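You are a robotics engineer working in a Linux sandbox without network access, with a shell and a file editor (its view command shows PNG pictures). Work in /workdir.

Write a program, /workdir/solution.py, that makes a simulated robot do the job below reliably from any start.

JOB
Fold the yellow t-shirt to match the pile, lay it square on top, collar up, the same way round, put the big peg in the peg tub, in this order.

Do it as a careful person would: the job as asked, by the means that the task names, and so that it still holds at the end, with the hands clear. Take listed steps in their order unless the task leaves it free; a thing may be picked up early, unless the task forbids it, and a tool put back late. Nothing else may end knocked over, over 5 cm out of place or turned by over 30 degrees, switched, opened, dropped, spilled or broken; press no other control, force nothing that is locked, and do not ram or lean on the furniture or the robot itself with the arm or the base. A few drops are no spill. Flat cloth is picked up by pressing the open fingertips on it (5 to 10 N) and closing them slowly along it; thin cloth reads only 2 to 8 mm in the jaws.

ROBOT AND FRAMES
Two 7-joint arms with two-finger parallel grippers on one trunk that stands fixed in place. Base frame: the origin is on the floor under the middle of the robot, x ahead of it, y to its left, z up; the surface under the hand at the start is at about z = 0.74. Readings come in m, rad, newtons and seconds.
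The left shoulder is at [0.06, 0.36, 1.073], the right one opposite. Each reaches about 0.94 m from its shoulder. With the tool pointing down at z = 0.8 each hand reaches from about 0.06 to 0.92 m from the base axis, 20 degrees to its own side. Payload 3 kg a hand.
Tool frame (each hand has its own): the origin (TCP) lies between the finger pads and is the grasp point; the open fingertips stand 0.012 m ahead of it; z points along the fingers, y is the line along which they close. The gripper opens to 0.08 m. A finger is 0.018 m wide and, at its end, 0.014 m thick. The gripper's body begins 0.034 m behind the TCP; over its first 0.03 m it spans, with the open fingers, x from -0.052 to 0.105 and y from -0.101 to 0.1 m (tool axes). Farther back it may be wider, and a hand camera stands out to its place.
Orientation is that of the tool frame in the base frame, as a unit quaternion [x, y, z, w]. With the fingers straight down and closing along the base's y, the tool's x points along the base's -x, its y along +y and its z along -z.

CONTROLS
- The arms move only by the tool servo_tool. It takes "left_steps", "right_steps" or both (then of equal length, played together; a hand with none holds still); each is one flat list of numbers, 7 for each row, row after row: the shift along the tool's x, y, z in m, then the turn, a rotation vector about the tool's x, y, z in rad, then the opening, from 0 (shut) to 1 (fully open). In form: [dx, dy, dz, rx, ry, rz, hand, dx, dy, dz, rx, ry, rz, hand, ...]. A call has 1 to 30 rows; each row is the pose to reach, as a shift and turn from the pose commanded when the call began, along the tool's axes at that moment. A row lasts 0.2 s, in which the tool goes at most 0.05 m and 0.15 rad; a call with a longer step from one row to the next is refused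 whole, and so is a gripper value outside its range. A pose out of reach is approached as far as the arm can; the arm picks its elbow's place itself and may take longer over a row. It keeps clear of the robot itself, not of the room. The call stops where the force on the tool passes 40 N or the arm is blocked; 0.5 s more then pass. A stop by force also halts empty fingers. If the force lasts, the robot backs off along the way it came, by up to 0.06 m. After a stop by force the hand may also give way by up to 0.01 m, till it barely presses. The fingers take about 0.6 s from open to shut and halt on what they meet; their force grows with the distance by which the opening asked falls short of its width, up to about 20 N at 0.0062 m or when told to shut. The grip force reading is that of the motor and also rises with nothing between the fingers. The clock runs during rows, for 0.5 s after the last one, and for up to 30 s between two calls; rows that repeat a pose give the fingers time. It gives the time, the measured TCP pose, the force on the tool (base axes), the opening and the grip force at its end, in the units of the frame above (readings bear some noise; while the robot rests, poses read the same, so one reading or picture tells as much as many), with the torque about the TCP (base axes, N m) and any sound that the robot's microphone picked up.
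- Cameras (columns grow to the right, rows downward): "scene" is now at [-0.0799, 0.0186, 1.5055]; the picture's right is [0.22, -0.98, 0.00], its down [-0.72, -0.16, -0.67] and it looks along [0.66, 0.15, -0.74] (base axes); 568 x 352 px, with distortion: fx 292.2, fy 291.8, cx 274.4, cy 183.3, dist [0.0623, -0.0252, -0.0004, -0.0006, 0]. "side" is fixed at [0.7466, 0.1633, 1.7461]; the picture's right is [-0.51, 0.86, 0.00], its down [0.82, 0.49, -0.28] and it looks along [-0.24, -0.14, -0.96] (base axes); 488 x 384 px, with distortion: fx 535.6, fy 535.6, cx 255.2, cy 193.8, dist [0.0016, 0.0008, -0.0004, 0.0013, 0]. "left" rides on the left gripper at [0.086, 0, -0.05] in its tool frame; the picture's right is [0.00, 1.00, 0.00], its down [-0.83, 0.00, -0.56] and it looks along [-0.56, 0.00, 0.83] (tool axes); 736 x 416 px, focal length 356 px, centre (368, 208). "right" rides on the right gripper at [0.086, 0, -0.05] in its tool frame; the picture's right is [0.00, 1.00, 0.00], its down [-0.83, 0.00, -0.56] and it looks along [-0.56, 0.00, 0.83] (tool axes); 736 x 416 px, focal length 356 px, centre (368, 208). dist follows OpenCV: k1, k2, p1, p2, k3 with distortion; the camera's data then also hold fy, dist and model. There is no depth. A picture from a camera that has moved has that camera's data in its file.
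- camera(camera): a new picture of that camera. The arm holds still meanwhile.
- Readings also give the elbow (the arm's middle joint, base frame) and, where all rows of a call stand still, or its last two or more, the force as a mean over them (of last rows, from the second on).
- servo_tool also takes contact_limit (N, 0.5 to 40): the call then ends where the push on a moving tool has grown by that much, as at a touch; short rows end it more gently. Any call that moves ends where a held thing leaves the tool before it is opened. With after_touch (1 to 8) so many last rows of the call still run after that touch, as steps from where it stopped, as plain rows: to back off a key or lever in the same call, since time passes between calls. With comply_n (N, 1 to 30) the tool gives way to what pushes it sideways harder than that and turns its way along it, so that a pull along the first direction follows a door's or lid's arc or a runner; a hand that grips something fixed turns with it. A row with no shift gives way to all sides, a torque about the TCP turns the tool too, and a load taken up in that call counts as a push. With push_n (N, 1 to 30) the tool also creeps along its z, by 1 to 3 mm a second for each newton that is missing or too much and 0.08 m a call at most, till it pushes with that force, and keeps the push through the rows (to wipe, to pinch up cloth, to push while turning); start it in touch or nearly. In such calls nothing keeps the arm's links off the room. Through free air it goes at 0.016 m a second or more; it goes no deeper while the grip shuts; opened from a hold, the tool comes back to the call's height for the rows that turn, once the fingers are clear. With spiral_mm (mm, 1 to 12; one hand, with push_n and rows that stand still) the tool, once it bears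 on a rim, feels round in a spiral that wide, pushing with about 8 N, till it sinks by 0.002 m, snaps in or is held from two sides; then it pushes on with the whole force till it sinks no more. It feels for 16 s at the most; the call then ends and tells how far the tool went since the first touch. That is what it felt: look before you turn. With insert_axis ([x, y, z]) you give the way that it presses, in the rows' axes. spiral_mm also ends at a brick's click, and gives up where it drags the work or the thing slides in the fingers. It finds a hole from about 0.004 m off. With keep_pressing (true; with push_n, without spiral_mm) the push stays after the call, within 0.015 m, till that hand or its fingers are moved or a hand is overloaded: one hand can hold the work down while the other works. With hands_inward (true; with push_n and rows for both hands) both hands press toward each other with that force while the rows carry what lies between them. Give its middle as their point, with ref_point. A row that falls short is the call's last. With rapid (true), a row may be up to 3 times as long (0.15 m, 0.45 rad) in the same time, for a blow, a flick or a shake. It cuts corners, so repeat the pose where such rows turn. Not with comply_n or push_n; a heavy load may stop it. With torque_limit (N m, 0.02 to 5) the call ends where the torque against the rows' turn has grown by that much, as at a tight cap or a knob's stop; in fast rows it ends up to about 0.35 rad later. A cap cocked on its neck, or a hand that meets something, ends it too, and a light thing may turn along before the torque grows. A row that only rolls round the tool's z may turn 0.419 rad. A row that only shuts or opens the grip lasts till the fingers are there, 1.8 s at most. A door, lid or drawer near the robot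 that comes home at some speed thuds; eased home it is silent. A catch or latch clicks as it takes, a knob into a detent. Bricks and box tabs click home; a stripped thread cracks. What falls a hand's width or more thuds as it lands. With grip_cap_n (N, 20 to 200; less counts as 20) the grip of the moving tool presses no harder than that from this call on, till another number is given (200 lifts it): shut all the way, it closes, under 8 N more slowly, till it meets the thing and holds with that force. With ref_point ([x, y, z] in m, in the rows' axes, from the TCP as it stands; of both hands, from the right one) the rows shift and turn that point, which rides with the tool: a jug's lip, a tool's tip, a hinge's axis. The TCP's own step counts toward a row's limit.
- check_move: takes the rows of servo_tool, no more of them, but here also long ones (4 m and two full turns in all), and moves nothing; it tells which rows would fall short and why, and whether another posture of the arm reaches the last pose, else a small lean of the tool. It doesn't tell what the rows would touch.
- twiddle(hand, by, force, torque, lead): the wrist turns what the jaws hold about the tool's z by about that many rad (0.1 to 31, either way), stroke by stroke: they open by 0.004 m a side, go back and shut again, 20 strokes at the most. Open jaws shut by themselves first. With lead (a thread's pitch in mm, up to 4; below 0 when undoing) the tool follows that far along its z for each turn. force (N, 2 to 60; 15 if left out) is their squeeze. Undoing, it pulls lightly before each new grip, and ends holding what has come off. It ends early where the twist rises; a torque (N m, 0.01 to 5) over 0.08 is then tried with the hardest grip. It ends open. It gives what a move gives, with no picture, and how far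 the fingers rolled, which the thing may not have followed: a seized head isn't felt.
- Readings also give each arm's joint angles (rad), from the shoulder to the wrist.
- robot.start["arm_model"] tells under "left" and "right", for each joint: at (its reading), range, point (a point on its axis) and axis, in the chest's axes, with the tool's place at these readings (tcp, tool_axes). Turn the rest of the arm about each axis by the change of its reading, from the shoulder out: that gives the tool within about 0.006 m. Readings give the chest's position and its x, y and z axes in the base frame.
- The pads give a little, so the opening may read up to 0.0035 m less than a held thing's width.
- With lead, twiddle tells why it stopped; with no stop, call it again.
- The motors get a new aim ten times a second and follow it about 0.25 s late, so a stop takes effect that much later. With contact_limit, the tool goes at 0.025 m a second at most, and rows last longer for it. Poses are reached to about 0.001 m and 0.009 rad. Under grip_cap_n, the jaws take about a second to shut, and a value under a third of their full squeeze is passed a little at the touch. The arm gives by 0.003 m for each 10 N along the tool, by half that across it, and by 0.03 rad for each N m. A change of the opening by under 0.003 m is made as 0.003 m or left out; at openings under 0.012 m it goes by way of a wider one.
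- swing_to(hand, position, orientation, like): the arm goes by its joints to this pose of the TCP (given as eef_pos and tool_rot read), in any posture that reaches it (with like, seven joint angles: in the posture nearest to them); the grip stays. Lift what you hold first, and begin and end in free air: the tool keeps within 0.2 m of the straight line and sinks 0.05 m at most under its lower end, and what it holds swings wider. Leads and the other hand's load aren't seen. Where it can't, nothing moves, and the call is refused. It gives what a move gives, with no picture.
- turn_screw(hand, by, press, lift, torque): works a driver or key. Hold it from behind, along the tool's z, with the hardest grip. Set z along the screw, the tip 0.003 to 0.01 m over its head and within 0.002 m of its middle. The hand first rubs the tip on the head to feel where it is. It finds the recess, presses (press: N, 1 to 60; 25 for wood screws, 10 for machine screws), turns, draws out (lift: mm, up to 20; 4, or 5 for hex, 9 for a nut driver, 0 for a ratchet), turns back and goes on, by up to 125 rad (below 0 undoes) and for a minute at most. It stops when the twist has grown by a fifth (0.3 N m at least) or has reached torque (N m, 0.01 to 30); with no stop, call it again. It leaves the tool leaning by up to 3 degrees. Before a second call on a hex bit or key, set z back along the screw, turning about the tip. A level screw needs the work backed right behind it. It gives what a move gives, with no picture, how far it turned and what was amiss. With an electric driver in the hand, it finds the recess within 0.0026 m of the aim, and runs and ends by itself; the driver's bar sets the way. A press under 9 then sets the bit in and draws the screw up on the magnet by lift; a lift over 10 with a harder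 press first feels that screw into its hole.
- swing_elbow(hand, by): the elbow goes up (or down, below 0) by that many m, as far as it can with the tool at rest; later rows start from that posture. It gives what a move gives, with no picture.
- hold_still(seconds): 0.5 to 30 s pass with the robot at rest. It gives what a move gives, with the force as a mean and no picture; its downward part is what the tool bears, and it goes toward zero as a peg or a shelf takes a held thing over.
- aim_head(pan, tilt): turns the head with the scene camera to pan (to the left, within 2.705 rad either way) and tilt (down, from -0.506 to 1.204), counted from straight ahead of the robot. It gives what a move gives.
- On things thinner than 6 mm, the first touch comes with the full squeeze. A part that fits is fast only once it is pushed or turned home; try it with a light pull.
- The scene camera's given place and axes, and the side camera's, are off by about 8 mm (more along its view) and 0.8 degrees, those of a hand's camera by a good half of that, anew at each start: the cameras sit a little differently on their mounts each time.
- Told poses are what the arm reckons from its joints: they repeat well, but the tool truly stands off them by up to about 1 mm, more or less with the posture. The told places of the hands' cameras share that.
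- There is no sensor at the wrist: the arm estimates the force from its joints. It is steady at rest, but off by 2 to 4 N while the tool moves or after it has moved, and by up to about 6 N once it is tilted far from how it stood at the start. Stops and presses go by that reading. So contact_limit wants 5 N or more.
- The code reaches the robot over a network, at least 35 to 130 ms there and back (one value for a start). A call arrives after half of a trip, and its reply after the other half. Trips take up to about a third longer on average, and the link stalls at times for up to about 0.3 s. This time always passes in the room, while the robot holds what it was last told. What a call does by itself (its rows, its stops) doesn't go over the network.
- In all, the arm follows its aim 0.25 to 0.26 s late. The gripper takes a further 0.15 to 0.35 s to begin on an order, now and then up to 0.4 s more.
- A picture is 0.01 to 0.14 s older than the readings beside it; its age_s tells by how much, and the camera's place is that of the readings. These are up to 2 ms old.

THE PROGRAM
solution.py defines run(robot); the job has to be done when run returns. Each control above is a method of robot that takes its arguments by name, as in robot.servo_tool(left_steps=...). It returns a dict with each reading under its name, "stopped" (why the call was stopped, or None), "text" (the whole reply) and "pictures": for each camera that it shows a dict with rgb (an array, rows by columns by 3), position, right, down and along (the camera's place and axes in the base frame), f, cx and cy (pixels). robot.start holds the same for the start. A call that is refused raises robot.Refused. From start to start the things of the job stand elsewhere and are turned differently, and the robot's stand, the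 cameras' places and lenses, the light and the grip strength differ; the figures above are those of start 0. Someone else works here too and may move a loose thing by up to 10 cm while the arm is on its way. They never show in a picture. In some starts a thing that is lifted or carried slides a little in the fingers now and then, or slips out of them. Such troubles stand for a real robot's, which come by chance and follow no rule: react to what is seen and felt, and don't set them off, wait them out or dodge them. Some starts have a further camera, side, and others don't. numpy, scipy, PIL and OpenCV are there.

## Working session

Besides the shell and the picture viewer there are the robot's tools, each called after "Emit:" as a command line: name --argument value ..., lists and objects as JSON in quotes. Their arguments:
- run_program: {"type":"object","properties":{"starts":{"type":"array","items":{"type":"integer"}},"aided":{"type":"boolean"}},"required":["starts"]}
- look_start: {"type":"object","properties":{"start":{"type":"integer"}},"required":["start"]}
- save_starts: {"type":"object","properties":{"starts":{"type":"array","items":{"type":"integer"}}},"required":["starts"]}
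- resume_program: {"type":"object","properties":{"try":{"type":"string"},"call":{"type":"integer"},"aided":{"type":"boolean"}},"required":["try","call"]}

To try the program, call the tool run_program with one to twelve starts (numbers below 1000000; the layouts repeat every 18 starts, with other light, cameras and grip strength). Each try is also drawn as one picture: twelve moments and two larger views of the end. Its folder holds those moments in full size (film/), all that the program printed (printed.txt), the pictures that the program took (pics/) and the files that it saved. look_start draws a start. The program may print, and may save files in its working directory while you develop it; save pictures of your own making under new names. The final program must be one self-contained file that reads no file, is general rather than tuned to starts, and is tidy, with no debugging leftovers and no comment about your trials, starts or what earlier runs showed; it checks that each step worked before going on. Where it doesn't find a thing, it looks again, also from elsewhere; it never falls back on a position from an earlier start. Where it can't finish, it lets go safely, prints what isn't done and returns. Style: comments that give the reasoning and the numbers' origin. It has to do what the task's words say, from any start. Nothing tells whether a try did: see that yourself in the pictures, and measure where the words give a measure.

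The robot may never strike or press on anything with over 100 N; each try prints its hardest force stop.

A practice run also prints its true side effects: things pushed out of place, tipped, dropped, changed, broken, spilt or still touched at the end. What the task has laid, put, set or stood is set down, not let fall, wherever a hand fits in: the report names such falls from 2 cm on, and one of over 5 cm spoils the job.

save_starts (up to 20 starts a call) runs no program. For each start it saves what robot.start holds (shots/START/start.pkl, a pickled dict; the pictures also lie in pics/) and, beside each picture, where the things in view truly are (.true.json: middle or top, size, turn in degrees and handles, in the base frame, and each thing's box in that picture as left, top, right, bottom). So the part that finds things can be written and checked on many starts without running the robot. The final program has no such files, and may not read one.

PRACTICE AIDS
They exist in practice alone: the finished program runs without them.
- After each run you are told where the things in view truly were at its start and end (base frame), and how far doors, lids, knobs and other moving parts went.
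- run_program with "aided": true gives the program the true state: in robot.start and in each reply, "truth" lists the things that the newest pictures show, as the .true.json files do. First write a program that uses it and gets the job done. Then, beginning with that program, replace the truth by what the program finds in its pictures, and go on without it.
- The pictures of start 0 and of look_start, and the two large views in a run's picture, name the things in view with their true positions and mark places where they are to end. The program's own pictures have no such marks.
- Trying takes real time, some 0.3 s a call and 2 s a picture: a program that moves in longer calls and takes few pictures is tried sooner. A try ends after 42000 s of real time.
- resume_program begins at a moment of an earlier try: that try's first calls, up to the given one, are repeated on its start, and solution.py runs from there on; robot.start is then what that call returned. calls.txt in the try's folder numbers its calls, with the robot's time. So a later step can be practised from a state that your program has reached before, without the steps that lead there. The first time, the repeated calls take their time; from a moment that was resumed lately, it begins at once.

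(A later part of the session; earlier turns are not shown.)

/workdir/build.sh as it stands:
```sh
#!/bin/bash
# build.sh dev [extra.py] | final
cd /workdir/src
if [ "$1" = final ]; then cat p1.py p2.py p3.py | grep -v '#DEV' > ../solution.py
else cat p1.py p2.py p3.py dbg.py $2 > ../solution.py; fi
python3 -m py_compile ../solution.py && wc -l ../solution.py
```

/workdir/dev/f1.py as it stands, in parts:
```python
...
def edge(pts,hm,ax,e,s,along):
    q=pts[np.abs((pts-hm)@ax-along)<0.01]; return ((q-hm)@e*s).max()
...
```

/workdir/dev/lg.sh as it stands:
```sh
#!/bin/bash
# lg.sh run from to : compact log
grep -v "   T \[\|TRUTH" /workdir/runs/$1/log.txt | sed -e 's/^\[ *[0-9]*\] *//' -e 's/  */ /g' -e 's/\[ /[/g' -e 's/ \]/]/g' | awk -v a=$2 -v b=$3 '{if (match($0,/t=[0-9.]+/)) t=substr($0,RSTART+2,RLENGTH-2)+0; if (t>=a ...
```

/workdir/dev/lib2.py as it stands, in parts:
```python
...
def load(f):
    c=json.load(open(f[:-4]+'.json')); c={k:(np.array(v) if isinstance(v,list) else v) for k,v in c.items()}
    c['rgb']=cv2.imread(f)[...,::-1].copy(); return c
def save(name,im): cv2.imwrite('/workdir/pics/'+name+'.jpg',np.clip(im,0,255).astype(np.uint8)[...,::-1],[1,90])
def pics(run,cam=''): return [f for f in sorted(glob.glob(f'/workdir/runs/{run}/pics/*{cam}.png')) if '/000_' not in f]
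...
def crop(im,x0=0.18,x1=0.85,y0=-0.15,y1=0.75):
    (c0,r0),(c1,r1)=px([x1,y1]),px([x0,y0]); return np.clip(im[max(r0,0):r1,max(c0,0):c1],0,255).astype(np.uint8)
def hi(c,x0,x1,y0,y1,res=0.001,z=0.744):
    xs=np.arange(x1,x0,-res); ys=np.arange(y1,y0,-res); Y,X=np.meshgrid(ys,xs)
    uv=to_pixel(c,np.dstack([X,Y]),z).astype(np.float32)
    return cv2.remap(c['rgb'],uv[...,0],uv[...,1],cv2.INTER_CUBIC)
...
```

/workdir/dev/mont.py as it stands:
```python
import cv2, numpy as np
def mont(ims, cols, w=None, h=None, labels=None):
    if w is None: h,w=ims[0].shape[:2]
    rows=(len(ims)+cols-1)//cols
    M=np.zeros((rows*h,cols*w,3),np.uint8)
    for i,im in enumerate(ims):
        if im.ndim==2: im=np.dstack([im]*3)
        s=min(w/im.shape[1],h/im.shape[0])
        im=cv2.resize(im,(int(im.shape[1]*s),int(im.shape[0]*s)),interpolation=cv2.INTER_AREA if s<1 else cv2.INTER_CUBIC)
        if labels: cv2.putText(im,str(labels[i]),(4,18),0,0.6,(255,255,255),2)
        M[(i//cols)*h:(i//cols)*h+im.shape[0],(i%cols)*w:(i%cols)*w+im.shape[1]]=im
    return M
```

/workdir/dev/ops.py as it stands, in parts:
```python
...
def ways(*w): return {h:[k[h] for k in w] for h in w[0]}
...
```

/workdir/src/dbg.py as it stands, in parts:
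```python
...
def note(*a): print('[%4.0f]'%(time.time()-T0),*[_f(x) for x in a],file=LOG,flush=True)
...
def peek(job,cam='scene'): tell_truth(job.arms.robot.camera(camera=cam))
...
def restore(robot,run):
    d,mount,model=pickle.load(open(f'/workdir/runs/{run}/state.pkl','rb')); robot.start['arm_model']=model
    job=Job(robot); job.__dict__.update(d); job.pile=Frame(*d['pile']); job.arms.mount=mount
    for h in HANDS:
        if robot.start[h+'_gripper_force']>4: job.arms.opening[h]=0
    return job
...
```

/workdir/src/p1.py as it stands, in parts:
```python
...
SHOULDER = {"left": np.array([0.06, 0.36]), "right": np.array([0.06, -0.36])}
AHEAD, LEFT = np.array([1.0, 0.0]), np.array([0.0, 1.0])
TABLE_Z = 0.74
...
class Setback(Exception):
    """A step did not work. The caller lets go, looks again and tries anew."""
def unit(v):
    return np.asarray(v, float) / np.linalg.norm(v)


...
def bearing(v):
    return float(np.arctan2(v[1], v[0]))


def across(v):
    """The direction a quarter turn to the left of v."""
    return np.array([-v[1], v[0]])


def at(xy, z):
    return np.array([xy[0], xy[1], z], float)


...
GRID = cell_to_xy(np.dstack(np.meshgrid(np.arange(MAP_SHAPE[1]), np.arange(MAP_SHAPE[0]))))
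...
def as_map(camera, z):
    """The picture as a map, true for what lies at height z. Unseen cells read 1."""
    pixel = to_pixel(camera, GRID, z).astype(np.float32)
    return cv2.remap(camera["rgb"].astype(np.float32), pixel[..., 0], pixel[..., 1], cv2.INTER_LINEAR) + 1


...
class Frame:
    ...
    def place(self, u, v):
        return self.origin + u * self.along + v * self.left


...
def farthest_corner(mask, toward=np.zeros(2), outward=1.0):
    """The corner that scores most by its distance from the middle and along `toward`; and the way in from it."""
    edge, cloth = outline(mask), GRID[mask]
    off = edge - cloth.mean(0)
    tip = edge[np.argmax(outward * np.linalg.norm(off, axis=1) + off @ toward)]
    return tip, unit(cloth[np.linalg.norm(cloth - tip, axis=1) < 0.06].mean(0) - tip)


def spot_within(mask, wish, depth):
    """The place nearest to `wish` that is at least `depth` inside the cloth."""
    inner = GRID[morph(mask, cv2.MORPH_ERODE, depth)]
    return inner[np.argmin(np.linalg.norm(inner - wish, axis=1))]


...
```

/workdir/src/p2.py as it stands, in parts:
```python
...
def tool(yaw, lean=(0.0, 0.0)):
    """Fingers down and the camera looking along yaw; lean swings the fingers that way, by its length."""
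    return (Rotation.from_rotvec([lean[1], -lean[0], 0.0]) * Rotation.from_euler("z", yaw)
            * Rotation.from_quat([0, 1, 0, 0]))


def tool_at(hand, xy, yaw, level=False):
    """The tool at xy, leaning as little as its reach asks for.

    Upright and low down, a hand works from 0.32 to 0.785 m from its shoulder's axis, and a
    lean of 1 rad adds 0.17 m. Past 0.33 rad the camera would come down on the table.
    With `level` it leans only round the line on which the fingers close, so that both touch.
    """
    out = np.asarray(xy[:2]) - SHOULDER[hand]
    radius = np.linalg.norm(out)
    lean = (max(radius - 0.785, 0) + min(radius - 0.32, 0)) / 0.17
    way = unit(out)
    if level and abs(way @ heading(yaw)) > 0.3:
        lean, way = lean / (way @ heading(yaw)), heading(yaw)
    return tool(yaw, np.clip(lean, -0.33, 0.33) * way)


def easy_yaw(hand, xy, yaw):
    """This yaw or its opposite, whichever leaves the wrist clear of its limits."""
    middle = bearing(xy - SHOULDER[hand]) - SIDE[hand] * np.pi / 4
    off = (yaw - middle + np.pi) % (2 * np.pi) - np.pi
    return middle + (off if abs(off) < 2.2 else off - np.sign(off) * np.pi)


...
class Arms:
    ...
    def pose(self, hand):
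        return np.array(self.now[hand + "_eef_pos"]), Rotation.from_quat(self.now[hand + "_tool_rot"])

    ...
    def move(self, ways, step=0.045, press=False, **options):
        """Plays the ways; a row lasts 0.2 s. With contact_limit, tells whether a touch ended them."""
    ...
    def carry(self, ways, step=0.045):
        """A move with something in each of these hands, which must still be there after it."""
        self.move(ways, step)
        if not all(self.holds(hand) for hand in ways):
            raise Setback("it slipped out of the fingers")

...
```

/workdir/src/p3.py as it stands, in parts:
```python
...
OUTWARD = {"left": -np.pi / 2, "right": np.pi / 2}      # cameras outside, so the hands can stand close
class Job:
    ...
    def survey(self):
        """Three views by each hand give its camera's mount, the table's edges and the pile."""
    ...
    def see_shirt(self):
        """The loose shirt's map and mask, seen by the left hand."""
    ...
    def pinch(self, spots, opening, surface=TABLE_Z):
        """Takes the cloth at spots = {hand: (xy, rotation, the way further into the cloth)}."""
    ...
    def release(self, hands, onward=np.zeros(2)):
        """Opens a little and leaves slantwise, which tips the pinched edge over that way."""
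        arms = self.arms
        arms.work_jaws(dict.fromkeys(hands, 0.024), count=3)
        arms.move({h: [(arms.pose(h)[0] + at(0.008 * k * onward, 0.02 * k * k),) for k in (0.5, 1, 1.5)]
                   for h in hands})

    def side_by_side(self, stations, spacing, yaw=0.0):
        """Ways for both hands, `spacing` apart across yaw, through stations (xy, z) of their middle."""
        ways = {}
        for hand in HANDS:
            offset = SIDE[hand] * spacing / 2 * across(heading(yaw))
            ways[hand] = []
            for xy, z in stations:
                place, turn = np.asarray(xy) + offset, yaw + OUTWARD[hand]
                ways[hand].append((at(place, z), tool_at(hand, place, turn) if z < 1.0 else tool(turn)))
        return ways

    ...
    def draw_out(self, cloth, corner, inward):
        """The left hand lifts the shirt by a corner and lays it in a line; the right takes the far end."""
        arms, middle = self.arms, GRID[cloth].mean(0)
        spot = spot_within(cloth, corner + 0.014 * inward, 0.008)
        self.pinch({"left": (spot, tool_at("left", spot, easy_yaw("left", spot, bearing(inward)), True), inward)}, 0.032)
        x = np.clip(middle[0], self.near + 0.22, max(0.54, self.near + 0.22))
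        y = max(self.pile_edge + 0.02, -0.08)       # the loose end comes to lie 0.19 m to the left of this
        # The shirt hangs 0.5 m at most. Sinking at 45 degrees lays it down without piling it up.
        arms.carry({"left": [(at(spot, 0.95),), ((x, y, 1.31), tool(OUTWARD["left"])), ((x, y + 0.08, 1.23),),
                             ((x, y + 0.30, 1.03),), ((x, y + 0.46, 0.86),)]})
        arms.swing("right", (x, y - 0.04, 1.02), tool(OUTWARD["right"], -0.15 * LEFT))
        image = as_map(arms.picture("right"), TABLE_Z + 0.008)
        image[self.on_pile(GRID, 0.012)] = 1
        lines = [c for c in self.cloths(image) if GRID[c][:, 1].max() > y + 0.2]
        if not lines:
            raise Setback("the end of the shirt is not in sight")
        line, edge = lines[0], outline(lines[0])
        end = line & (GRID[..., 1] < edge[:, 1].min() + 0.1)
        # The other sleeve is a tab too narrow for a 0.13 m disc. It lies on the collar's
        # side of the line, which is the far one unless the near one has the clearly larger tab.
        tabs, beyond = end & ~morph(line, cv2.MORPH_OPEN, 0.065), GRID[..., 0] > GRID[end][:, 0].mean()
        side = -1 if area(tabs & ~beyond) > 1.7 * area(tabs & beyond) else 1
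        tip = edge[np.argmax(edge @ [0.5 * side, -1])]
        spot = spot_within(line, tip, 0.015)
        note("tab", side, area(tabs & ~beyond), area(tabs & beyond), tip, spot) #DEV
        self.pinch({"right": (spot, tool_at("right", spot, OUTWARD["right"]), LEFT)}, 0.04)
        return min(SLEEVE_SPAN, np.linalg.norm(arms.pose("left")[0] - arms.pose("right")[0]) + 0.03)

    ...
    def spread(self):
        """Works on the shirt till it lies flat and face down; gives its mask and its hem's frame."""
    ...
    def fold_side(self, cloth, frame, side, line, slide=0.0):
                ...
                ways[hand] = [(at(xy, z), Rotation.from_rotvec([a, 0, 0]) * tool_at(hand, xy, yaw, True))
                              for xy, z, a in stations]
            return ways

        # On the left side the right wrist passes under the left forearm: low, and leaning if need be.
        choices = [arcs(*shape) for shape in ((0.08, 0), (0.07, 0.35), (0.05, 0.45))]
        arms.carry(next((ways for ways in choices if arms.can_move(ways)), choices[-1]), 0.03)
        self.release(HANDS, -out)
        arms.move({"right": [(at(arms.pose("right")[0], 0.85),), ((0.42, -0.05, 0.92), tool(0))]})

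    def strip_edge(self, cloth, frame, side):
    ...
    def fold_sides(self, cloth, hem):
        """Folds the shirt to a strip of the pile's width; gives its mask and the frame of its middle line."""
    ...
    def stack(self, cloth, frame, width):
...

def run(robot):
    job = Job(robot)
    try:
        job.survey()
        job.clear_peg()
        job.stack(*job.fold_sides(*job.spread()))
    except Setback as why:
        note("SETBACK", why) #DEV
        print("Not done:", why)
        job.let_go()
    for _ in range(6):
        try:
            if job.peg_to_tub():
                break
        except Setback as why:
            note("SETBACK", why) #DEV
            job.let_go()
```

View /workdir/pics/a.jpg

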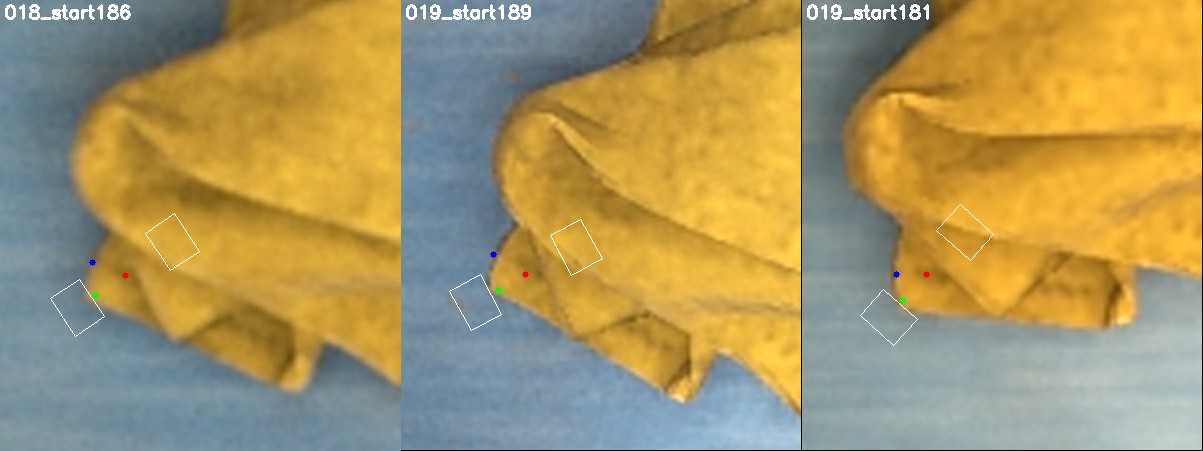

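```bash
cd /workdir; grep -n "def facing" -A6 dev/*.py | cut -c1-200; grep -n "^def down" -A3 dev/*.py | cut -c1-200; for s in 0 1 2 3 5 6 9 10 11 14 15 17; do echo $s $(grep -h "pinch\|again" runs/007_start$s/log.txt | head -2 | cut -c1-120); done; grep -h -A2 " laid" runs/007_start9/log.txt | head -4 | cut -c1-250
```

```text
dev/ops.py:15:def facing(h,xy,u,flip=True):
dev/ops.py-16-    """yaw that has the camera look along u, within the wrist's range"""
dev/ops.py-17-    d=np.asarray(xy[:2])-SH[h]; mid=np.arctan2(d[1],d[0])-SG[h]*0.785
dev/ops.py-18-    a=(np.arctan2(u[1],u[0])-mid+np.pi)%(2*np.pi)-np.pi
dev/ops.py-19-    if flip and abs(a)>2.2: a-=np.sign(a)*np.pi
dev/ops.py-20-    return mid+a
dev/ops.py-21-def orient(h,xy,yaw,extra=0.0):
dev/base.py:5:def down(yaw=0.0,pitch=0.0,roll=0.0):
dev/base.py-6-    """tool down; yaw about z; pitch>0 swings fingers toward +x(yawed); roll>0 swings fingers toward +y (yawed)"""
dev/base.py-7-    return Rot.from_euler('z',yaw)*Rot.from_euler('x',roll)*Rot.from_euler('y',-pitch)*Rot.from_quat([0,1,0,0])
dev/base.py-8-class Bot:
0 [ 187] pinch0 6.2s t=11.0 l [0.473 0.448 0.755] F[-1. 1. 7.] o4.0 g3 | r [ 0.468 -0.006 0.98 ] F[ 0. 1. -1.] o44.2 g [ 222] again 1.5s t=12.5 l [0.473 0.448 0.755] F[-0. 1. 4.] o3.0 g20 | r [ 0.468 -0.006 0.98 ] F[ 0. 1. -1.] o44.2 g
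1 [ 145] pinch1 6.2s t=11.2 l [0.496 0.301 0.755] F[-1. 1. 6.] o4.1 g3 | r [ 0.489 -0.102 0.98 ] F[ 0. -1. 0.] o44.0 g [ 183] again 1.6s t=12.8 l [0.496 0.3 0.755] F[-0. -0. 3.] o3.0 g28 | r [ 0.49 -0.102 0.98 ] F[ 0. -1. 0.] o44.0 g
2 [ 184] pinch2 5.9s t=11.0 l [0.525 0.324 0.755] F[-1. -0. 6.] o4.2 g5 | r [ 0.516 -0.138 0.98 ] F[ 1. -1. -0.] o44.1 g [ 224] again 1.6s t=12.6 l [0.524 0.324 0.755] F[-1. 1. 5.] o3.0 g25 | r [ 0.516 -0.138 0.98 ] F[ 1. -1. -0.] o44.1 g
3 [ 195] pinch3 6.2s t=11.3 l [0.38 0.251 0.754] F[-0. 0. 6.] o3.1 g6 | r [ 0.418 -0.19 0.98 ] F[ 0. -1. -1.] o44.1 g [ 239] again 1.7s t=13.0 l [0.38 0.251 0.754] F[ 0. -0. 6.] o2.7 g22 | r [ 0.418 -0.19 0.98 ] F[ 0. 0. -2.] o44.1 g
5 [ 195] pinch0 6.2s t=11.1 l [0.52 0.438 0.755] F[-2. -0. 7.] o4.2 g4 | r [ 0.556 -0.038 0.98 ] F[-0. -1. -2.] o43.8 g [ 238] again 1.6s t=12.7 l [0.52 0.438 0.755] F[-1. -0. 4.] o3.2 g26 | r [ 0.556 -0.038 0.98 ] F[-0. -1. -2.] o43.8 g
6 [ 95] pinch1 2.9s t=7.7 l [0.451 0.492 0.755] F[-1. -0. 7.] o2.6 g42 | r [0.504 0.036 0.98 ] F[-2. -2. -1.] o44.0 g0 | [ 438] pinch1 3.6s t=20.4 l [0.504 0.645 0.859] F[-2. -0. -0.] o2.6 g42 | r [0.567 0.274 0.758] F[-3. -0. 11.] o3.7 g42
9 [ 177] pinch2 5.9s t=10.9 l [0.393 0.423 0.755] F[ 1. -3. 6.] o4.0 g4 | r [ 0.424 -0.068 0.98 ] F[ 0. 1. -0.] o43.9 g [ 212] again 1.4s t=12.3 l [0.393 0.423 0.755] F[ 2. -3. 4.] o3.0 g29 | r [ 0.424 -0.068 0.98 ] F[-0. 1. -0.] o43.9 g
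10 [ 161] pinch3 6.7s t=11.4 l [0.452 0.54 0.755] F[-1. 1. 6.] o4.0 g6 | r [0.45 0.09 0.98] F[ 0. -1. -1.] o43.8 g0 | [ 198] again 1.5s t=12.9 l [0.451 0.539 0.755] F[-0. 0. 4.] o3.1 g26 | r [0.45 0.09 0.98] F[ 0. -2. -1.] o43.8 g0 |
11 [ 64] pinch0 1.8s t=6.7 l [0.484 0.246 0.755] F[-1. -0. 6.] o3.0 g33 | r [ 0.464 -0.17 0.98 ] F[1. 1. 1.] o44.1 g0 | [ 382] pinch0 2.7s t=18.6 l [0.463 0.439 0.859] F[-1. 0. -0.] o3.0 g33 | r [0.504 0.047 0.756] F[1. 1. 7.] o4.5 g33 |
14 [ 73] pinch1 2.0s t=7.0 l [0.359 0.415 0.755] F[-3. -2. 22.] o2.7 g41 | r [0.41 0.014 0.981] F[0. 0. 0.] o44.1 g0 | [ 393] pinch1 3.1s t=18.8 l [0.41 0.624 0.858] F[-0. 0. 1.] o2.7 g42 | r [0.445 0.234 0.756] F[-1. 2. 7.] o3.6 g41
15 [ 183] pinch2 6.0s t=12.1 l [0.356 0.328 0.755] F[-2. -0. 6.] o4.0 g6 | r [ 0.42 -0.09 0.98] F[-0. -2. 1.] o43.6 g0 | [ 351] again 6.0s t=18.1 l [0.356 0.328 0.756] F[1. 0. 2.] o3.8 g5 | r [ 0.421 -0.09 0.98 ] F[-0. -2. 1.] o43.6 g0 |
17 [ 97] pinch3 2.7s t=7.5 l [0.611 0.397 0.755] F[ 0. -1. 6.] o3.0 g26 | r [ 0.548 -0.02 0.98 ] F[-1. -2. -1.] o43.9 g [ 378] pinch3 2.4s t=18.1 l [0.547 0.589 0.858] F[-2. 0. -1.] o3.0 g25 | r [0.615 0.227 0.758] F[-2. -1. 13.] o3.5 g26
[ 417] laid t=20.6 l [0.423 0.543 0.86 ] F[ 2. -1. -1.] o3.0 g29 | r [0.423 0.082 0.95 ] F[ 0. -0. -1.] o43.9 g0 | 
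[ 419]    T  [[0.406, 0.258, 0.745], [0.433, 0.208, 0.742], [0.497, 0.168, 0.741], [0.423, 0.549, 0.85]] [0.498, 0.359, 0.747] 0.41 0.859 
[ 421]    T  [[0.406, 0.258, 0.745], [0.433, 0.208, 0.742], [0.497, 0.168, 0.741], [0.423, 0.549, 0.85]] [0.498, 0.359, 0.747] 0.41 0.859 
--
```

```bash
cd /workdir; python3 - <<'E'
s=open('src/p2.py').read()
old=s[s.index("def tool_at("):s.index("    way = unit(out)")]
new='''def tool_at(hand, place, yaw, level=False):
    """The tool at a place (xy on the table, or xyz), leaning as little as its reach asks for.

    Upright, a hand reaches 0.79 m from its shoulder's axis at z = 0.86 and less above and below
    (0.72 m of arm swing round the shoulder); low down it needs 0.32 m at least. A lean of 1 rad
    adds 0.17 m to either, but past 0.33 rad the camera would come down on the table.
    With `level` it leans only round the line on which the fingers close, so that both touch.
    """
    out, z = np.asarray(place[:2]) - SHOULDER[hand], place[2] if len(place) > 2 else TABLE_Z
    radius, reach = np.linalg.norm(out), 0.072 + np.sqrt(0.72 ** 2 - (z - 0.86) ** 2)
    lean = (max(radius - reach, 0) + (min(radius - 0.32, 0) if z < 1.0 else 0)) / 0.17
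'''
s=s.replace(old,new)
open('src/p2.py','w').write(s)
s=open('src/p3.py').read()
s=s.replace('''                place, turn = np.asarray(xy) + offset, yaw + OUTWARD[hand]
                ways[hand].append((at(place, z), tool_at(hand, place, turn) if z < 1.0 else tool(turn)))
''','''                place = at(xy + offset, z)
                ways[hand].append((place, tool_at(hand, place, yaw + OUTWARD[hand])))
''')
s=s.replace('''        arms.move({"right": [(at(arms.pose("right")[0], 0.85),), ((0.42, -0.05, 0.92), tool(0))]})
''','''        # The left forearm lies over the right hand: it goes up first.
        left, right = arms.pose("left")[0], arms.pose("right")[0]
        arms.move({"left": [(at(left, 0.92),), (None,)], "right": [(right + [0, 0, 0.02],), ((0.42, -0.08, 0.9), tool(0))]})
''')
open('src/p3.py','w').write(s)
open('src/x_first.py','w').write('''
def run(robot):
    job = Job(robot); arms=job.arms
    job.survey()
    image, cloth = job.see_shirt()
    tip, inward = farthest_corner(cloth, 0.15*LEFT)
    k=(START//18)%12
    d=[0.002,0.006,0.010][k%3]; mode=k//3
    l=0.008 if mode==1 else 0; op=[0.032,0.032,0.022,0.024][mode]
    if mode==3: d-=0.004
    spot=tip+d*inward+l*across(inward); yaw=bearing(inward)+(np.pi/2 if mode==3 else 0)
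    note('VAR',mode,d,tip,inward)
    job.pinch({"left": (spot, tool_at("left", spot, easy_yaw("left", spot, yaw), True), inward)}, op)
    arms.carry({"left": [(at(spot, 0.95),), ((0.5, 0.1, 1.31), tool(OUTWARD["left"]))]})
    peek(job)
''')
E
./build.sh dev x_first.py; python3 -c "print([216+18*k+[9,6,0,2][k%4] for k in range(12)])"
```

```text
1123 ../solution.py
[225, 240, 252, 272, 297, 312, 324, 344, 369, 384, 396, 416]
```

Emit:
run_program --starts '[225,240,252,272,297,312,324,344,369,384,396,416]' --aided true

```text
start 225: the program ran to its end; ended at 52 s after 23 calls; force stops 0; side effects: school tee is still touched; picture: runs/020_start225/film.png
truly, at the start (base frame, m): yellow t-shirt middle [0.433, 0.315, 0.762], its own corners (two of the hem, then the upper outer ends) [[0.382, 0.292, 0.743], [0.437, 0.32, 0.742], [0.464, 0.252, 0.741], [0.39, 0.43, 0.742]], the middle of its top edge [0.479, 0.349, 0.742], 22% lying open; big peg middle [0.616, -0.028, 0.748], turned 124.0 degrees; peg tub top [0.58, -0.37, 0.744], turned -90.0 degrees; folded yellow t-shirt middle [0.402, -0.166, 0.771], turned -103.0 degrees; folded yellow t-shirt middle [0.399, -0.176, 0.75], turned -106.0 degrees; peg tub middle [0.58, -0.37, 0.765], turned -90.0 degrees
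truly, at the end (base frame, m): yellow t-shirt middle [0.505, 0.078, 1.023], its own corners (two of the hem, then the upper outer ends) [[0.503, 0.054, 0.951], [0.453, 0.114, 0.801], [0.59, 0.068, 0.834], [0.5, 0.093, 1.3]], the middle of its top edge [0.505, 0.084, 1.049], 15% lying open; big peg middle [0.616, -0.028, 0.748], turned 124.0 degrees; peg tub top [0.58, -0.37, 0.744], turned -90.0 degrees; peg tub middle [0.58, -0.37, 0.765], turned -90.0 degrees; folded yellow t-shirt middle [0.402, -0.166, 0.771], turned -103.0 degrees; folded yellow t-shirt middle [0.399, -0.176, 0.75], turned -106.0 degrees

start 240: the program ran to its end; ended at 52 s after 25 calls; force stops 0; side effects: school tee is still touched; picture: runs/020_start240/film.png
truly, at the start (base frame, m): yellow t-shirt middle [0.501, 0.388, 0.762], its own corners (two of the hem, then the upper outer ends) [[0.452, 0.36, 0.743], [0.504, 0.394, 0.742], [0.539, 0.329, 0.741], [0.447, 0.499, 0.742]], the middle of its top edge [0.543, 0.427, 0.742], 22% lying open; big peg middle [0.761, 0.065, 0.748], turned -83.0 degrees; peg tub top [0.68, -0.27, 0.744], turned -90.0 degrees; folded yellow t-shirt middle [0.46, -0.225, 0.771], turned -85.0 degrees; folded yellow t-shirt middle [0.462, -0.23, 0.75], turned -88.0 degrees; peg tub middle [0.68, -0.27, 0.765], turned -90.0 degrees
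truly, at the end (base frame, m): yellow t-shirt middle [0.502, 0.064, 1.026], its own corners (two of the hem, then the upper outer ends) [[0.475, 0.062, 0.951], [0.483, 0.106, 0.799], [0.575, 0.01, 0.843], [0.498, 0.094, 1.297]], the middle of its top edge [0.504, 0.077, 1.057], 13% lying open; big peg middle [0.761, 0.065, 0.748], turned -83.0 degrees; peg tub top [0.68, -0.27, 0.744], turned -90.0 degrees; folded yellow t-shirt middle [0.46, -0.225, 0.771], turned -85.0 degrees; folded yellow t-shirt middle [0.462, -0.23, 0.75], turned -88.0 degrees; peg tub middle [0.68, -0.27, 0.765], turned -90.0 degrees

start 252: the program ran to its end; ended at 52 s after 27 calls; force stops 0; side effects: school tee is still touched; picture: runs/020_start252/film.png
truly, at the start (base frame, m): yellow t-shirt middle [0.519, 0.344, 0.762], its own corners (two of the hem, then the upper outer ends) [[0.47, 0.318, 0.743], [0.523, 0.35, 0.742], [0.555, 0.283, 0.741], [0.47, 0.456, 0.742]], the middle of its top edge [0.563, 0.381, 0.742], 22% lying open; big peg middle [0.694, -0.053, 0.748], turned -11.0 degrees; peg tub top [0.65, -0.256, 0.744], turned 26.0 degrees; folded yellow t-shirt middle [0.41, -0.269, 0.771], turned -92.0 degrees; peg tub middle [0.65, -0.256, 0.765], turned 26.0 degrees; folded yellow t-shirt middle [0.409, -0.28, 0.75], turned -95.0 degrees
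truly, at the end (base frame, m): yellow t-shirt middle [0.508, 0.065, 1.031], its own corners (two of the hem, then the upper outer ends) [[0.518, 0.052, 0.956], [0.47, 0.079, 0.806], [0.602, 0.05, 0.847], [0.502, 0.1, 1.299]], the middle of its top edge [0.507, 0.081, 1.059], 15% lying open; big peg middle [0.694, -0.053, 0.748], turned -11.0 degrees; peg tub top [0.65, -0.256, 0.744], turned 26.0 degrees; folded yellow t-shirt middle [0.41, -0.269, 0.771], turned -92.0 degrees; folded yellow t-shirt middle [0.409, -0.28, 0.75], turned -95.0 degrees; peg tub middle [0.65, -0.256, 0.765], turned 26.0 degrees

start 272: the program ran to its end; ended at 48 s after 25 calls; force stops 0; side effects: school tee is still touched; picture: runs/020_start272/film.png
truly, at the start (base frame, m): yellow t-shirt middle [0.553, 0.213, 0.762], its own corners (two of the hem, then the upper outer ends) [[0.5, 0.195, 0.743], [0.557, 0.218, 0.742], [0.578, 0.147, 0.741], [0.522, 0.332, 0.742]], the middle of its top edge [0.602, 0.242, 0.742], 22% lying open; big peg middle [0.589, -0.121, 0.748], turned 52.0 degrees; peg tub top [0.68, -0.42, 0.744], turned -90.0 degrees; folded yellow t-shirt middle [0.467, -0.334, 0.771], turned -84.0 degrees; folded yellow t-shirt middle [0.469, -0.339, 0.75], turned -87.0 degrees; peg tub middle [0.68, -0.42, 0.765], turned -90.0 degrees
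truly, at the end (base frame, m): yellow t-shirt middle [0.5, 0.053, 1.022], its own corners (two of the hem, then the upper outer ends) [[0.514, 0.029, 0.948], [0.461, 0.063, 0.795], [0.568, 0.036, 0.836], [0.5, 0.096, 1.298]], the middle of its top edge [0.504, 0.081, 1.053], 15% lying open; big peg middle [0.589, -0.121, 0.748], turned 52.0 degrees; peg tub top [0.68, -0.42, 0.744], turned -90.0 degrees; folded yellow t-shirt middle [0.467, -0.334, 0.771], turned -84.0 degrees; folded yellow t-shirt middle [0.469, -0.339, 0.75], turned -87.0 degrees; peg tub middle [0.68, -0.42, 0.765], turned -90.0 degrees

start 297: the program ran to its end; ended at 52 s after 27 calls; force stops 0; side effects: school tee is still touched; picture: runs/020_start297/film.png
truly, at the start (base frame, m): yellow t-shirt middle [0.433, 0.315, 0.762], its own corners (two of the hem, then the upper outer ends) [[0.382, 0.292, 0.743], [0.437, 0.32, 0.742], [0.464, 0.252, 0.741], [0.39, 0.43, 0.742]], the middle of its top edge [0.479, 0.349, 0.742], 22% lying open; big peg middle [0.616, -0.028, 0.748], turned 124.0 degrees; peg tub top [0.58, -0.37, 0.744], turned -90.0 degrees; peg tub middle [0.58, -0.37, 0.765], turned -90.0 degrees; folded yellow t-shirt middle [0.402, -0.166, 0.771], turned -103.0 degrees; folded yellow t-shirt middle [0.399, -0.176, 0.75], turned -106.0 degrees
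truly, at the end (base frame, m): yellow t-shirt middle [0.507, 0.068, 1.022], its own corners (two of the hem, then the upper outer ends) [[0.523, 0.056, 0.949], [0.456, 0.085, 0.797], [0.586, 0.068, 0.837], [0.5, 0.098, 1.3]], the middle of its top edge [0.504, 0.096, 1.052], 16% lying open; big peg middle [0.616, -0.028, 0.748], turned 124.0 degrees; peg tub top [0.58, -0.37, 0.744], turned -90.0 degrees; peg tub middle [0.58, -0.37, 0.765], turned -90.0 degrees; folded yellow t-shirt middle [0.402, -0.166, 0.771], turned -103.0 degrees; folded yellow t-shirt middle [0.399, -0.176, 0.75], turned -106.0 degrees

start 312: the program ran to its end; ended at 44 s after 23 calls; force stops 0; side effects: school tee is still touched; picture: runs/020_start312/film.png
truly, at the start (base frame, m): yellow t-shirt middle [0.501, 0.388, 0.762], its own corners (two of the hem, then the upper outer ends) [[0.452, 0.36, 0.743], [0.504, 0.394, 0.742], [0.539, 0.329, 0.741], [0.447, 0.499, 0.742]], the middle of its top edge [0.543, 0.427, 0.742], 22% lying open; big peg middle [0.761, 0.065, 0.748], turned -83.0 degrees; peg tub top [0.68, -0.27, 0.744], turned -90.0 degrees
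truly, at the end (base frame, m): yellow t-shirt middle [0.501, 0.061, 1.033], its own corners (two of the hem, then the upper outer ends) [[0.477, 0.055, 0.957], [0.455, 0.083, 0.806], [0.584, 0.049, 0.848], [0.5, 0.102, 1.295]], the middle of its top edge [0.495, 0.076, 1.065], 15% lying open; big peg middle [0.761, 0.065, 0.748], turned -83.0 degrees; peg tub top [0.68, -0.27, 0.744], turned -90.0 degrees; folded yellow t-shirt middle [0.46, -0.225, 0.771], turned -85.0 degrees; folded yellow t-shirt middle [0.462, -0.23, 0.75], turned -88.0 degrees; peg tub middle [0.68, -0.27, 0.765], turned -90.0 degrees

start 324: the program ran to its end; ended at 47 s after 23 calls; force stops 0; side effects: school tee is still touched; picture: runs/020_start324/film.png
truly, at the start (base frame, m): yellow t-shirt middle [0.519, 0.344, 0.762], its own corners (two of the hem, then the upper outer ends) [[0.47, 0.318, 0.743], [0.523, 0.35, 0.742], [0.555, 0.283, 0.741], [0.47, 0.456, 0.742]], the middle of its top edge [0.563, 0.381, 0.742], 22% lying open; big peg middle [0.694, -0.053, 0.748], turned -11.0 degrees; peg tub top [0.65, -0.256, 0.744], turned 26.0 degrees; peg tub middle [0.65, -0.256, 0.765], turned 26.0 degrees; folded yellow t-shirt middle [0.41, -0.269, 0.771], turned -92.0 degrees; folded yellow t-shirt middle [0.409, -0.28, 0.75], turned -95.0 degrees
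truly, at the end (base frame, m): yellow t-shirt middle [0.506, 0.067, 1.019], its own corners (two of the hem, then the upper outer ends) [[0.52, 0.066, 0.945], [0.473, 0.099, 0.795], [0.593, 0.032, 0.836], [0.502, 0.095, 1.299]], the middle of its top edge [0.511, 0.097, 1.05], 16% lying open; big peg middle [0.694, -0.053, 0.748], turned -11.0 degrees; peg tub top [0.65, -0.256, 0.744], turned 26.0 degrees; folded yellow t-shirt middle [0.41, -0.269, 0.771], turned -92.0 degrees; folded yellow t-shirt middle [0.409, -0.28, 0.75], turned -95.0 degrees; peg tub middle [0.65, -0.256, 0.765], turned 26.0 degrees

start 344: the program ran to its end; ended at 51 s after 25 calls; force stops 0; side effects: school tee is still touched; picture: runs/020_start344/film.png
truly, at the start (base frame, m): yellow t-shirt middle [0.553, 0.213, 0.762], its own corners (two of the hem, then the upper outer ends) [[0.5, 0.195, 0.743], [0.557, 0.218, 0.742], [0.578, 0.147, 0.741], [0.522, 0.332, 0.742]], the middle of its top edge [0.602, 0.242, 0.742], 22% lying open; big peg middle [0.589, -0.121, 0.748], turned 52.0 degrees; peg tub top [0.68, -0.42, 0.744], turned -90.0 degrees; folded yellow t-shirt middle [0.467, -0.334, 0.771], turned -84.0 degrees; folded yellow t-shirt middle [0.469, -0.339, 0.75], turned -87.0 degrees; peg tub middle [0.68, -0.42, 0.765], turned -90.0 degrees
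truly, at the end (base frame, m): yellow t-shirt middle [0.502, 0.069, 1.024], its own corners (two of the hem, then the upper outer ends) [[0.538, 0.068, 0.959], [0.459, 0.077, 0.803], [0.565, 0.037, 0.837], [0.503, 0.106, 1.292]], the middle of its top edge [0.514, 0.134, 1.052], 14% lying open; big peg middle [0.589, -0.121, 0.748], turned 52.0 degrees; peg tub top [0.68, -0.42, 0.744], turned -90.0 degrees; folded yellow t-shirt middle [0.467, -0.334, 0.771], turned -84.0 degrees; folded yellow t-shirt middle [0.469, -0.339, 0.75], turned -87.0 degrees; peg tub middle [0.68, -0.42, 0.765], turned -90.0 degrees

start 369: the program ran to its end; ended at 51 s after 25 calls; force stops 0; side effects: school tee is still touched; picture: runs/020_start369/film.png
truly, at the start (base frame, m): yellow t-shirt middle [0.433, 0.315, 0.762], its own corners (two of the hem, then the upper outer ends) [[0.382, 0.292, 0.743], [0.437, 0.32, 0.742], [0.464, 0.252, 0.741], [0.39, 0.43, 0.742]], the middle of its top edge [0.479, 0.349, 0.742], 22% lying open; big peg middle [0.616, -0.028, 0.748], turned 124.0 degrees; peg tub top [0.58, -0.37, 0.744], turned -90.0 degrees; folded yellow t-shirt middle [0.403, -0.166, 0.771], turned -103.0 degrees; peg tub middle [0.58, -0.37, 0.765], turned -90.0 degrees; folded yellow t-shirt middle [0.399, -0.176, 0.75], turned -106.0 degrees
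truly, at the end (base frame, m): yellow t-shirt middle [0.505, 0.073, 1.02], its own corners (two of the hem, then the upper outer ends) [[0.496, 0.075, 0.95], [0.499, 0.117, 0.8], [0.55, 0.017, 0.833], [0.505, 0.103, 1.291]], the middle of its top edge [0.539, 0.12, 1.05], 13% lying open; big peg middle [0.616, -0.028, 0.748], turned 124.0 degrees; peg tub top [0.58, -0.37, 0.744], turned -90.0 degrees; peg tub middle [0.58, -0.37, 0.765], turned -90.0 degrees; folded yellow t-shirt middle [0.403, -0.166, 0.771], turned -103.0 degrees; folded yellow t-shirt middle [0.399, -0.176, 0.75], turned -106.0 degrees

start 384: the program ran to its end; ended at 54 s after 27 calls; force stops 0; side effects: school tee is still touched; picture: runs/020_start384/film.png
truly, at the start (base frame, m): yellow t-shirt middle [0.501, 0.388, 0.762], its own corners (two of the hem, then the upper outer ends) [[0.452, 0.36, 0.743], [0.504, 0.394, 0.742], [0.539, 0.329, 0.741], [0.447, 0.499, 0.742]], the middle of its top edge [0.543, 0.427, 0.742], 22% lying open; big peg middle [0.761, 0.064, 0.748], turned -83.0 degrees; peg tub top [0.68, -0.27, 0.744], turned -90.0 degrees; folded yellow t-shirt middle [0.46, -0.225, 0.771], turned -85.0 degrees; folded yellow t-shirt middle [0.462, -0.23, 0.75], turned -88.0 degrees; peg tub middle [0.68, -0.27, 0.765], turned -90.0 degrees
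truly, at the end (base frame, m): yellow t-shirt middle [0.5, 0.086, 1.006], its own corners (two of the hem, then the upper outer ends) [[0.49, 0.104, 0.933], [0.52, 0.136, 0.781], [0.523, -0.008, 0.821], [0.507, 0.09, 1.294]], the middle of its top edge [0.507, 0.096, 1.034], 15% lying open; big peg middle [0.761, 0.064, 0.748], turned -83.0 degrees; peg tub top [0.68, -0.27, 0.744], turned -90.0 degrees; folded yellow t-shirt middle [0.46, -0.225, 0.771], turned -85.0 degrees; folded yellow t-shirt middle [0.462, -0.23, 0.75], turned -88.0 degrees; peg tub middle [0.68, -0.27, 0.765], turned -90.0 degrees

start 396: the program ran to its end; ended at 51 s after 25 calls; force stops 0; side effects: school tee is still touched; picture: runs/020_start396/film.png
truly, at the start (base frame, m): yellow t-shirt middle [0.519, 0.344, 0.762], its own corners (two of the hem, then the upper outer ends) [[0.47, 0.318, 0.743], [0.523, 0.35, 0.742], [0.555, 0.283, 0.741], [0.47, 0.456, 0.742]], the middle of its top edge [0.563, 0.381, 0.742], 22% lying open; big peg middle [0.694, -0.053, 0.748], turned -11.0 degrees; peg tub top [0.65, -0.256, 0.744], turned 26.0 degrees; folded yellow t-shirt middle [0.41, -0.269, 0.771], turned -92.0 degrees; peg tub middle [0.65, -0.256, 0.765], turned 26.0 degrees; folded yellow t-shirt middle [0.409, -0.28, 0.75], turned -95.0 degrees
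truly, at the end (base frame, m): yellow t-shirt middle [0.502, 0.095, 1.01], its own corners (two of the hem, then the upper outer ends) [[0.495, 0.098, 0.942], [0.544, 0.108, 0.791], [0.442, 0.044, 0.818], [0.502, 0.088, 1.294]], the middle of its top edge [0.544, 0.06, 1.039], 13% lying open; big peg middle [0.694, -0.053, 0.748], turned -11.0 degrees; peg tub top [0.65, -0.256, 0.744], turned 26.0 degrees; folded yellow t-shirt middle [0.41, -0.269, 0.771], turned -92.0 degrees; folded yellow t-shirt middle [0.409, -0.28, 0.75], turned -95.0 degrees; peg tub middle [0.65, -0.256, 0.765], turned 26.0 degrees

start 416: the program ran to its end; ended at 53 s after 25 calls; force stops 0; side effects: school tee is still touched; picture: runs/020_start416/film.png
truly, at the start (base frame, m): yellow t-shirt middle [0.553, 0.213, 0.762], its own corners (two of the hem, then the upper outer ends) [[0.5, 0.195, 0.743], [0.557, 0.218, 0.742], [0.578, 0.147, 0.741], [0.522, 0.332, 0.742]], the middle of its top edge [0.602, 0.242, 0.742], 22% lying open; big peg middle [0.589, -0.121, 0.748], turned 52.0 degrees; peg tub top [0.68, -0.42, 0.744], turned -90.0 degrees; folded yellow t-shirt middle [0.467, -0.334, 0.771], turned -84.0 degrees; folded yellow t-shirt middle [0.469, -0.339, 0.75], turned -87.0 degrees; peg tub middle [0.68, -0.42, 0.765], turned -90.0 degrees
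truly, at the end (base frame, m): yellow t-shirt middle [0.502, 0.097, 1.011], its own corners (two of the hem, then the upper outer ends) [[0.488, 0.081, 0.943], [0.561, 0.102, 0.793], [0.449, 0.041, 0.818], [0.501, 0.085, 1.294]], the middle of its top edge [0.526, 0.074, 1.036], 13% lying open; big peg middle [0.589, -0.121, 0.748], turned 52.0 degrees; peg tub top [0.68, -0.42, 0.744], turned -90.0 degrees; folded yellow t-shirt middle [0.467, -0.334, 0.771], turned -84.0 degrees; folded yellow t-shirt middle [0.469, -0.339, 0.75], turned -87.0 degrees; peg tub middle [0.68, -0.42, 0.765], turned -90.0 degrees
```

```bash
cd /workdir; for s in 225 240 252 272 297 312 324 344 369 384 396 416; do echo $s $(grep VAR runs/020_start$s/log.txt | cut -c8-22) $(sed -n '/VAR/,$p' runs/020_start$s/log.txt | grep move | sed -e 's/|.*//' | tail -n +3 | grep -o "F.*g[0-9]*" | sed -e 's/F\[.* \(-*[0-9]*\)\]/F\1/' | tr '\n' ';'); done
```

```text
225 VAR 0 0.0020 [0 F0 o2.2 g22;F-1 o2.2 g22;
240 VAR 0 0.0060 [0 F6 o2.9 g23;F-2 o3.1 g17;
252 VAR 0 0.0100 [0 F6 o12.6 g0;F5 o12.9 g1;F5 o3.3 g22;F-1 o3.3 g21;
272 VAR 1 0.0020 [0 F6 o3.4 g3;F4 o13.3 g0;F6 o2.5 g22;F-2 o2.5 g22;
297 VAR 1 0.0060 [0 F3 o4.0 g1;F6 o13.3 g0;F15 o2.5 g18;F-2 o2.5 g18;
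312 VAR 1 0.0100 [0 F6 o3.0 g30;F-1 o3.0 g18;
324 VAR 2 0.0020 [0 F7 o2.0 g36;F0 o2.2 g20;
344 VAR 2 0.0060 [0 F4 o2.2 g13;F-1 o2.2 g19;
369 VAR 2 0.0100 [0 F6 o2.4 g20;F-2 o2.2 g20;
384 VAR 3 -0.0020 [ F7 o0.0 g22;F6 o28.8 g0;F0 o29.0 g0;F2 o29.0 g0;F6 o1.3 g35;F0 o1.5 g22;
396 VAR 3 0.0020 [0 F11 o2.3 g23;F-3 o2.2 g23;
416 VAR 3 0.0060 [0 F12 o2.0 g33;F1 o2.4 g20;
```

```bash
cd /workdir; python3 - <<'E'
s=open('src/p3.py').read()
old=s[s.index("        spot = spot_within(cloth, corner + 0.014"):s.index("        # The shirt hangs 0.5 m at most.")]
new='''        spot = corner + 0.006 * inward      # a small bite: a deeper one catches the layers above as well
        self.pinch({"left": (spot, tool_at("left", spot, easy_yaw("left", spot, bearing(inward)), True), inward)}, 0.024)
        x = np.clip(middle[0], self.near + 0.22, max(0.54, self.near + 0.22))
        y = max(self.pile_edge + 0.07, -0.04)
'''
s=s.replace(old,new)
s=s.replace('''        end = line & (GRID[..., 1] < edge[:, 1].min() + 0.1)
''','''        if edge[:, 1].min() > y + 0.14:
            # It has not fallen open. With this corner laid out clear of the rest, the next bite is a clean one.
            arms.carry({"left": [((x, y + 0.55, 0.765),)]})
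            self.release(["left"])
            raise Setback("the shirt did not fall open")
        end = line & (GRID[..., 1] < edge[:, 1].min() + 0.1)
''')
open('src/p3.py','w').write(s)
open('src/x_fold.py','w').write('''
def run(robot):
    job = restore(robot,'019_start181')
    try:
        job.stack(*job.fold_sides(*job.spread()))
    except Setback as why:
        note("SETBACK", why)
''')
E
./build.sh dev x_fold.py; grep -n "12[3-9]\.\|13[0-3]\." runs/019_start181/calls.txt | cut -c1-100
```

```text
1120 ../solution.py
53:53 123.1 s servo_tool
54:54 124.8 s servo_tool
55:55 128.4 s swing_to
56:56 132.4 s swing_to
57:57 132.5 s camera
```

Emit:
resume_program --try "019_start181" --call 56 --aided true

```text
start 181: the program ran to its end; ended at 266 s after 61 calls; force stops 0; side effects: none; picture: runs/021_start181/film.png
truly, at the start (base frame, m): yellow t-shirt middle [0.578, 0.22, 0.762], its own corners (two of the hem, then the upper outer ends) [[0.542, 0.178, 0.743], [0.579, 0.227, 0.742], [0.634, 0.178, 0.741], [0.49, 0.306, 0.741]], the middle of its top edge [0.605, 0.272, 0.742], 22% lying open; big peg middle [0.707, -0.155, 0.748], turned -16.0 degrees; peg tub top [0.68, -0.37, 0.744], turned -90.0 degrees; folded yellow t-shirt middle [0.459, -0.298, 0.771], turned -87.0 degrees; peg tub middle [0.68, -0.37, 0.765], turned -90.0 degrees; folded yellow t-shirt middle [0.46, -0.305, 0.75], turned -89.0 degrees
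truly, at the end (base frame, m): yellow t-shirt middle [0.461, -0.303, 0.795], its own corners (two of the hem, then the upper outer ends) [[0.567, -0.264, 0.796], [0.562, -0.393, 0.777], [0.501, -0.323, 0.793], [0.479, -0.231, 0.79]], the middle of its top edge [0.48, -0.292, 0.812], 27% lying open; big peg middle [0.707, -0.155, 0.748], turned -16.0 degrees; peg tub top [0.68, -0.37, 0.744], turned -90.0 degrees; folded yellow t-shirt middle [0.459, -0.298, 0.771], turned -87.0 degrees; folded yellow t-shirt middle [0.46, -0.305, 0.75], turned -89.0 degrees; peg tub middle [0.68, -0.37, 0.765], turned -90.0 degrees
```

```bash
cd /workdir; dev/lg.sh 021_start181 0 300 | grep -v "^move\|^swing\|^peg" | cut -c1-200; grep TRUTH runs/021_start181/log.txt | tail -7 | cut -c14-; cat > /tmp/a.py <<'E'
exec(open('/workdir/dev/lib2.py').read())
run='021_start181'
fs=pics(run); print([f[-13:] for f in fs])
ims=[crop(as_map(load(f),0.745),0.25,0.85,-0.1,0.5) for f in pics(run,'left')][-4:]
sc=[cv2.resize(load(f)['rgb'][60:352,230:522],(300,300)) for f in pics(run,'scene')][-3:]
c=load(pics(run,'right')[-1]); sc.append(hi(c,0.31,0.61,-0.45,-0.15,0.001,0.80))
save('a',mont(ims+sc,4,300,300))
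E
python3 /tmp/a.py
```

```text
CHECKPOINT spread t=132.4
hem score 0.0012
flat? [0.7840 0.1900] 0.0000 0.3200 collar -0.4420 0.0110 0.0027
CHECKPOINT fold t=134.9
after right: collar [-0.4391 -0.0010 0.0026] hem half 0.0788 -1.7674
strip [0.1820 0.1800 0.1740] collar [-0.4401 0.0110 0.0027]
CHECKPOINT stack t=219.4
pile [0.4561 -0.2995] 3.6522 0.2187 0.1832 0.7750 print [-0.0229 0.0063] 0.0005
hanging 0.3921 end 0.0614 spacing 0.1333
[[[.782 .253 .744] [.782 .036 .751] [.469 .03 .754] [.465 .336 .743]] [.359 .095 .742] .78 .772 'C' [[.782 .253 .744] [.465 .336 .743] [.371 .0 .751] [.78 -.016 .743]]]
[[[.779 .13 .754] [.784 .049 .751] [.471 .036 .753] [.449 .092 .764]] [.361 .113 .742] .53 .775 'C' [[.783 .181 .749] [.362 .184 .744] [.371 .018 .751] [.781 -.003 .745]]]
[[[.779 .13 .754] [.784 .049 .751] [.471 .036 .753] [.449 .092 .764]] [.361 .113 .742] .53 .775 'C' [[.783 .181 .749] [.362 .184 .744] [.371 .018 .751] [.781 -.003 .745]]]
[[[.562 -.283 .798] [.576 -.356 .813] [.571 -.36 1.108] [.555 -.25 1.077]] [.497 -.29 1.205] .1 1.219 'C' [[.591 -.395 .818] [.574 -.245 1.097] [.499 -.236 1.219] [.52 -.376 1.214]]]
[[[.568 -.267 .795] [.562 -.392 .777] [.391 -.367 .901] [.369 -.236 .87]] [.309 -.301 1.0] .32 1.016 'C' [[.567 -.23 .783] [.324 -.231 .996] [.302 -.356 1.01] [.546 -.415 .761]]]
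[[[.566 -.264 .799] [.562 -.394 .778] [.501 -.322 .791] [.48 -.231 .789]] [.481 -.29 .811] .27 .82 'C' [[.553 -.41 .77] [.568 -.231 .782] [.363 -.215 .803] [.372 -.395 .789]]]
[[[.567 -.264 .796] [.562 -.393 .777] [.501 -.323 .793] [.479 -.231 .79]] [.48 -.292 .812] .27 .832 'C' [[.553 -.41 .768] [.568 -.231 .782] [.362 -.215 .8] [.372 -.395 .788]]]
['/079_left.png', '/096_left.png', '/122_left.png', '127_right.png', '136_scene.png', '138_scene.png', '140_scene.png', '146_right.png']
```

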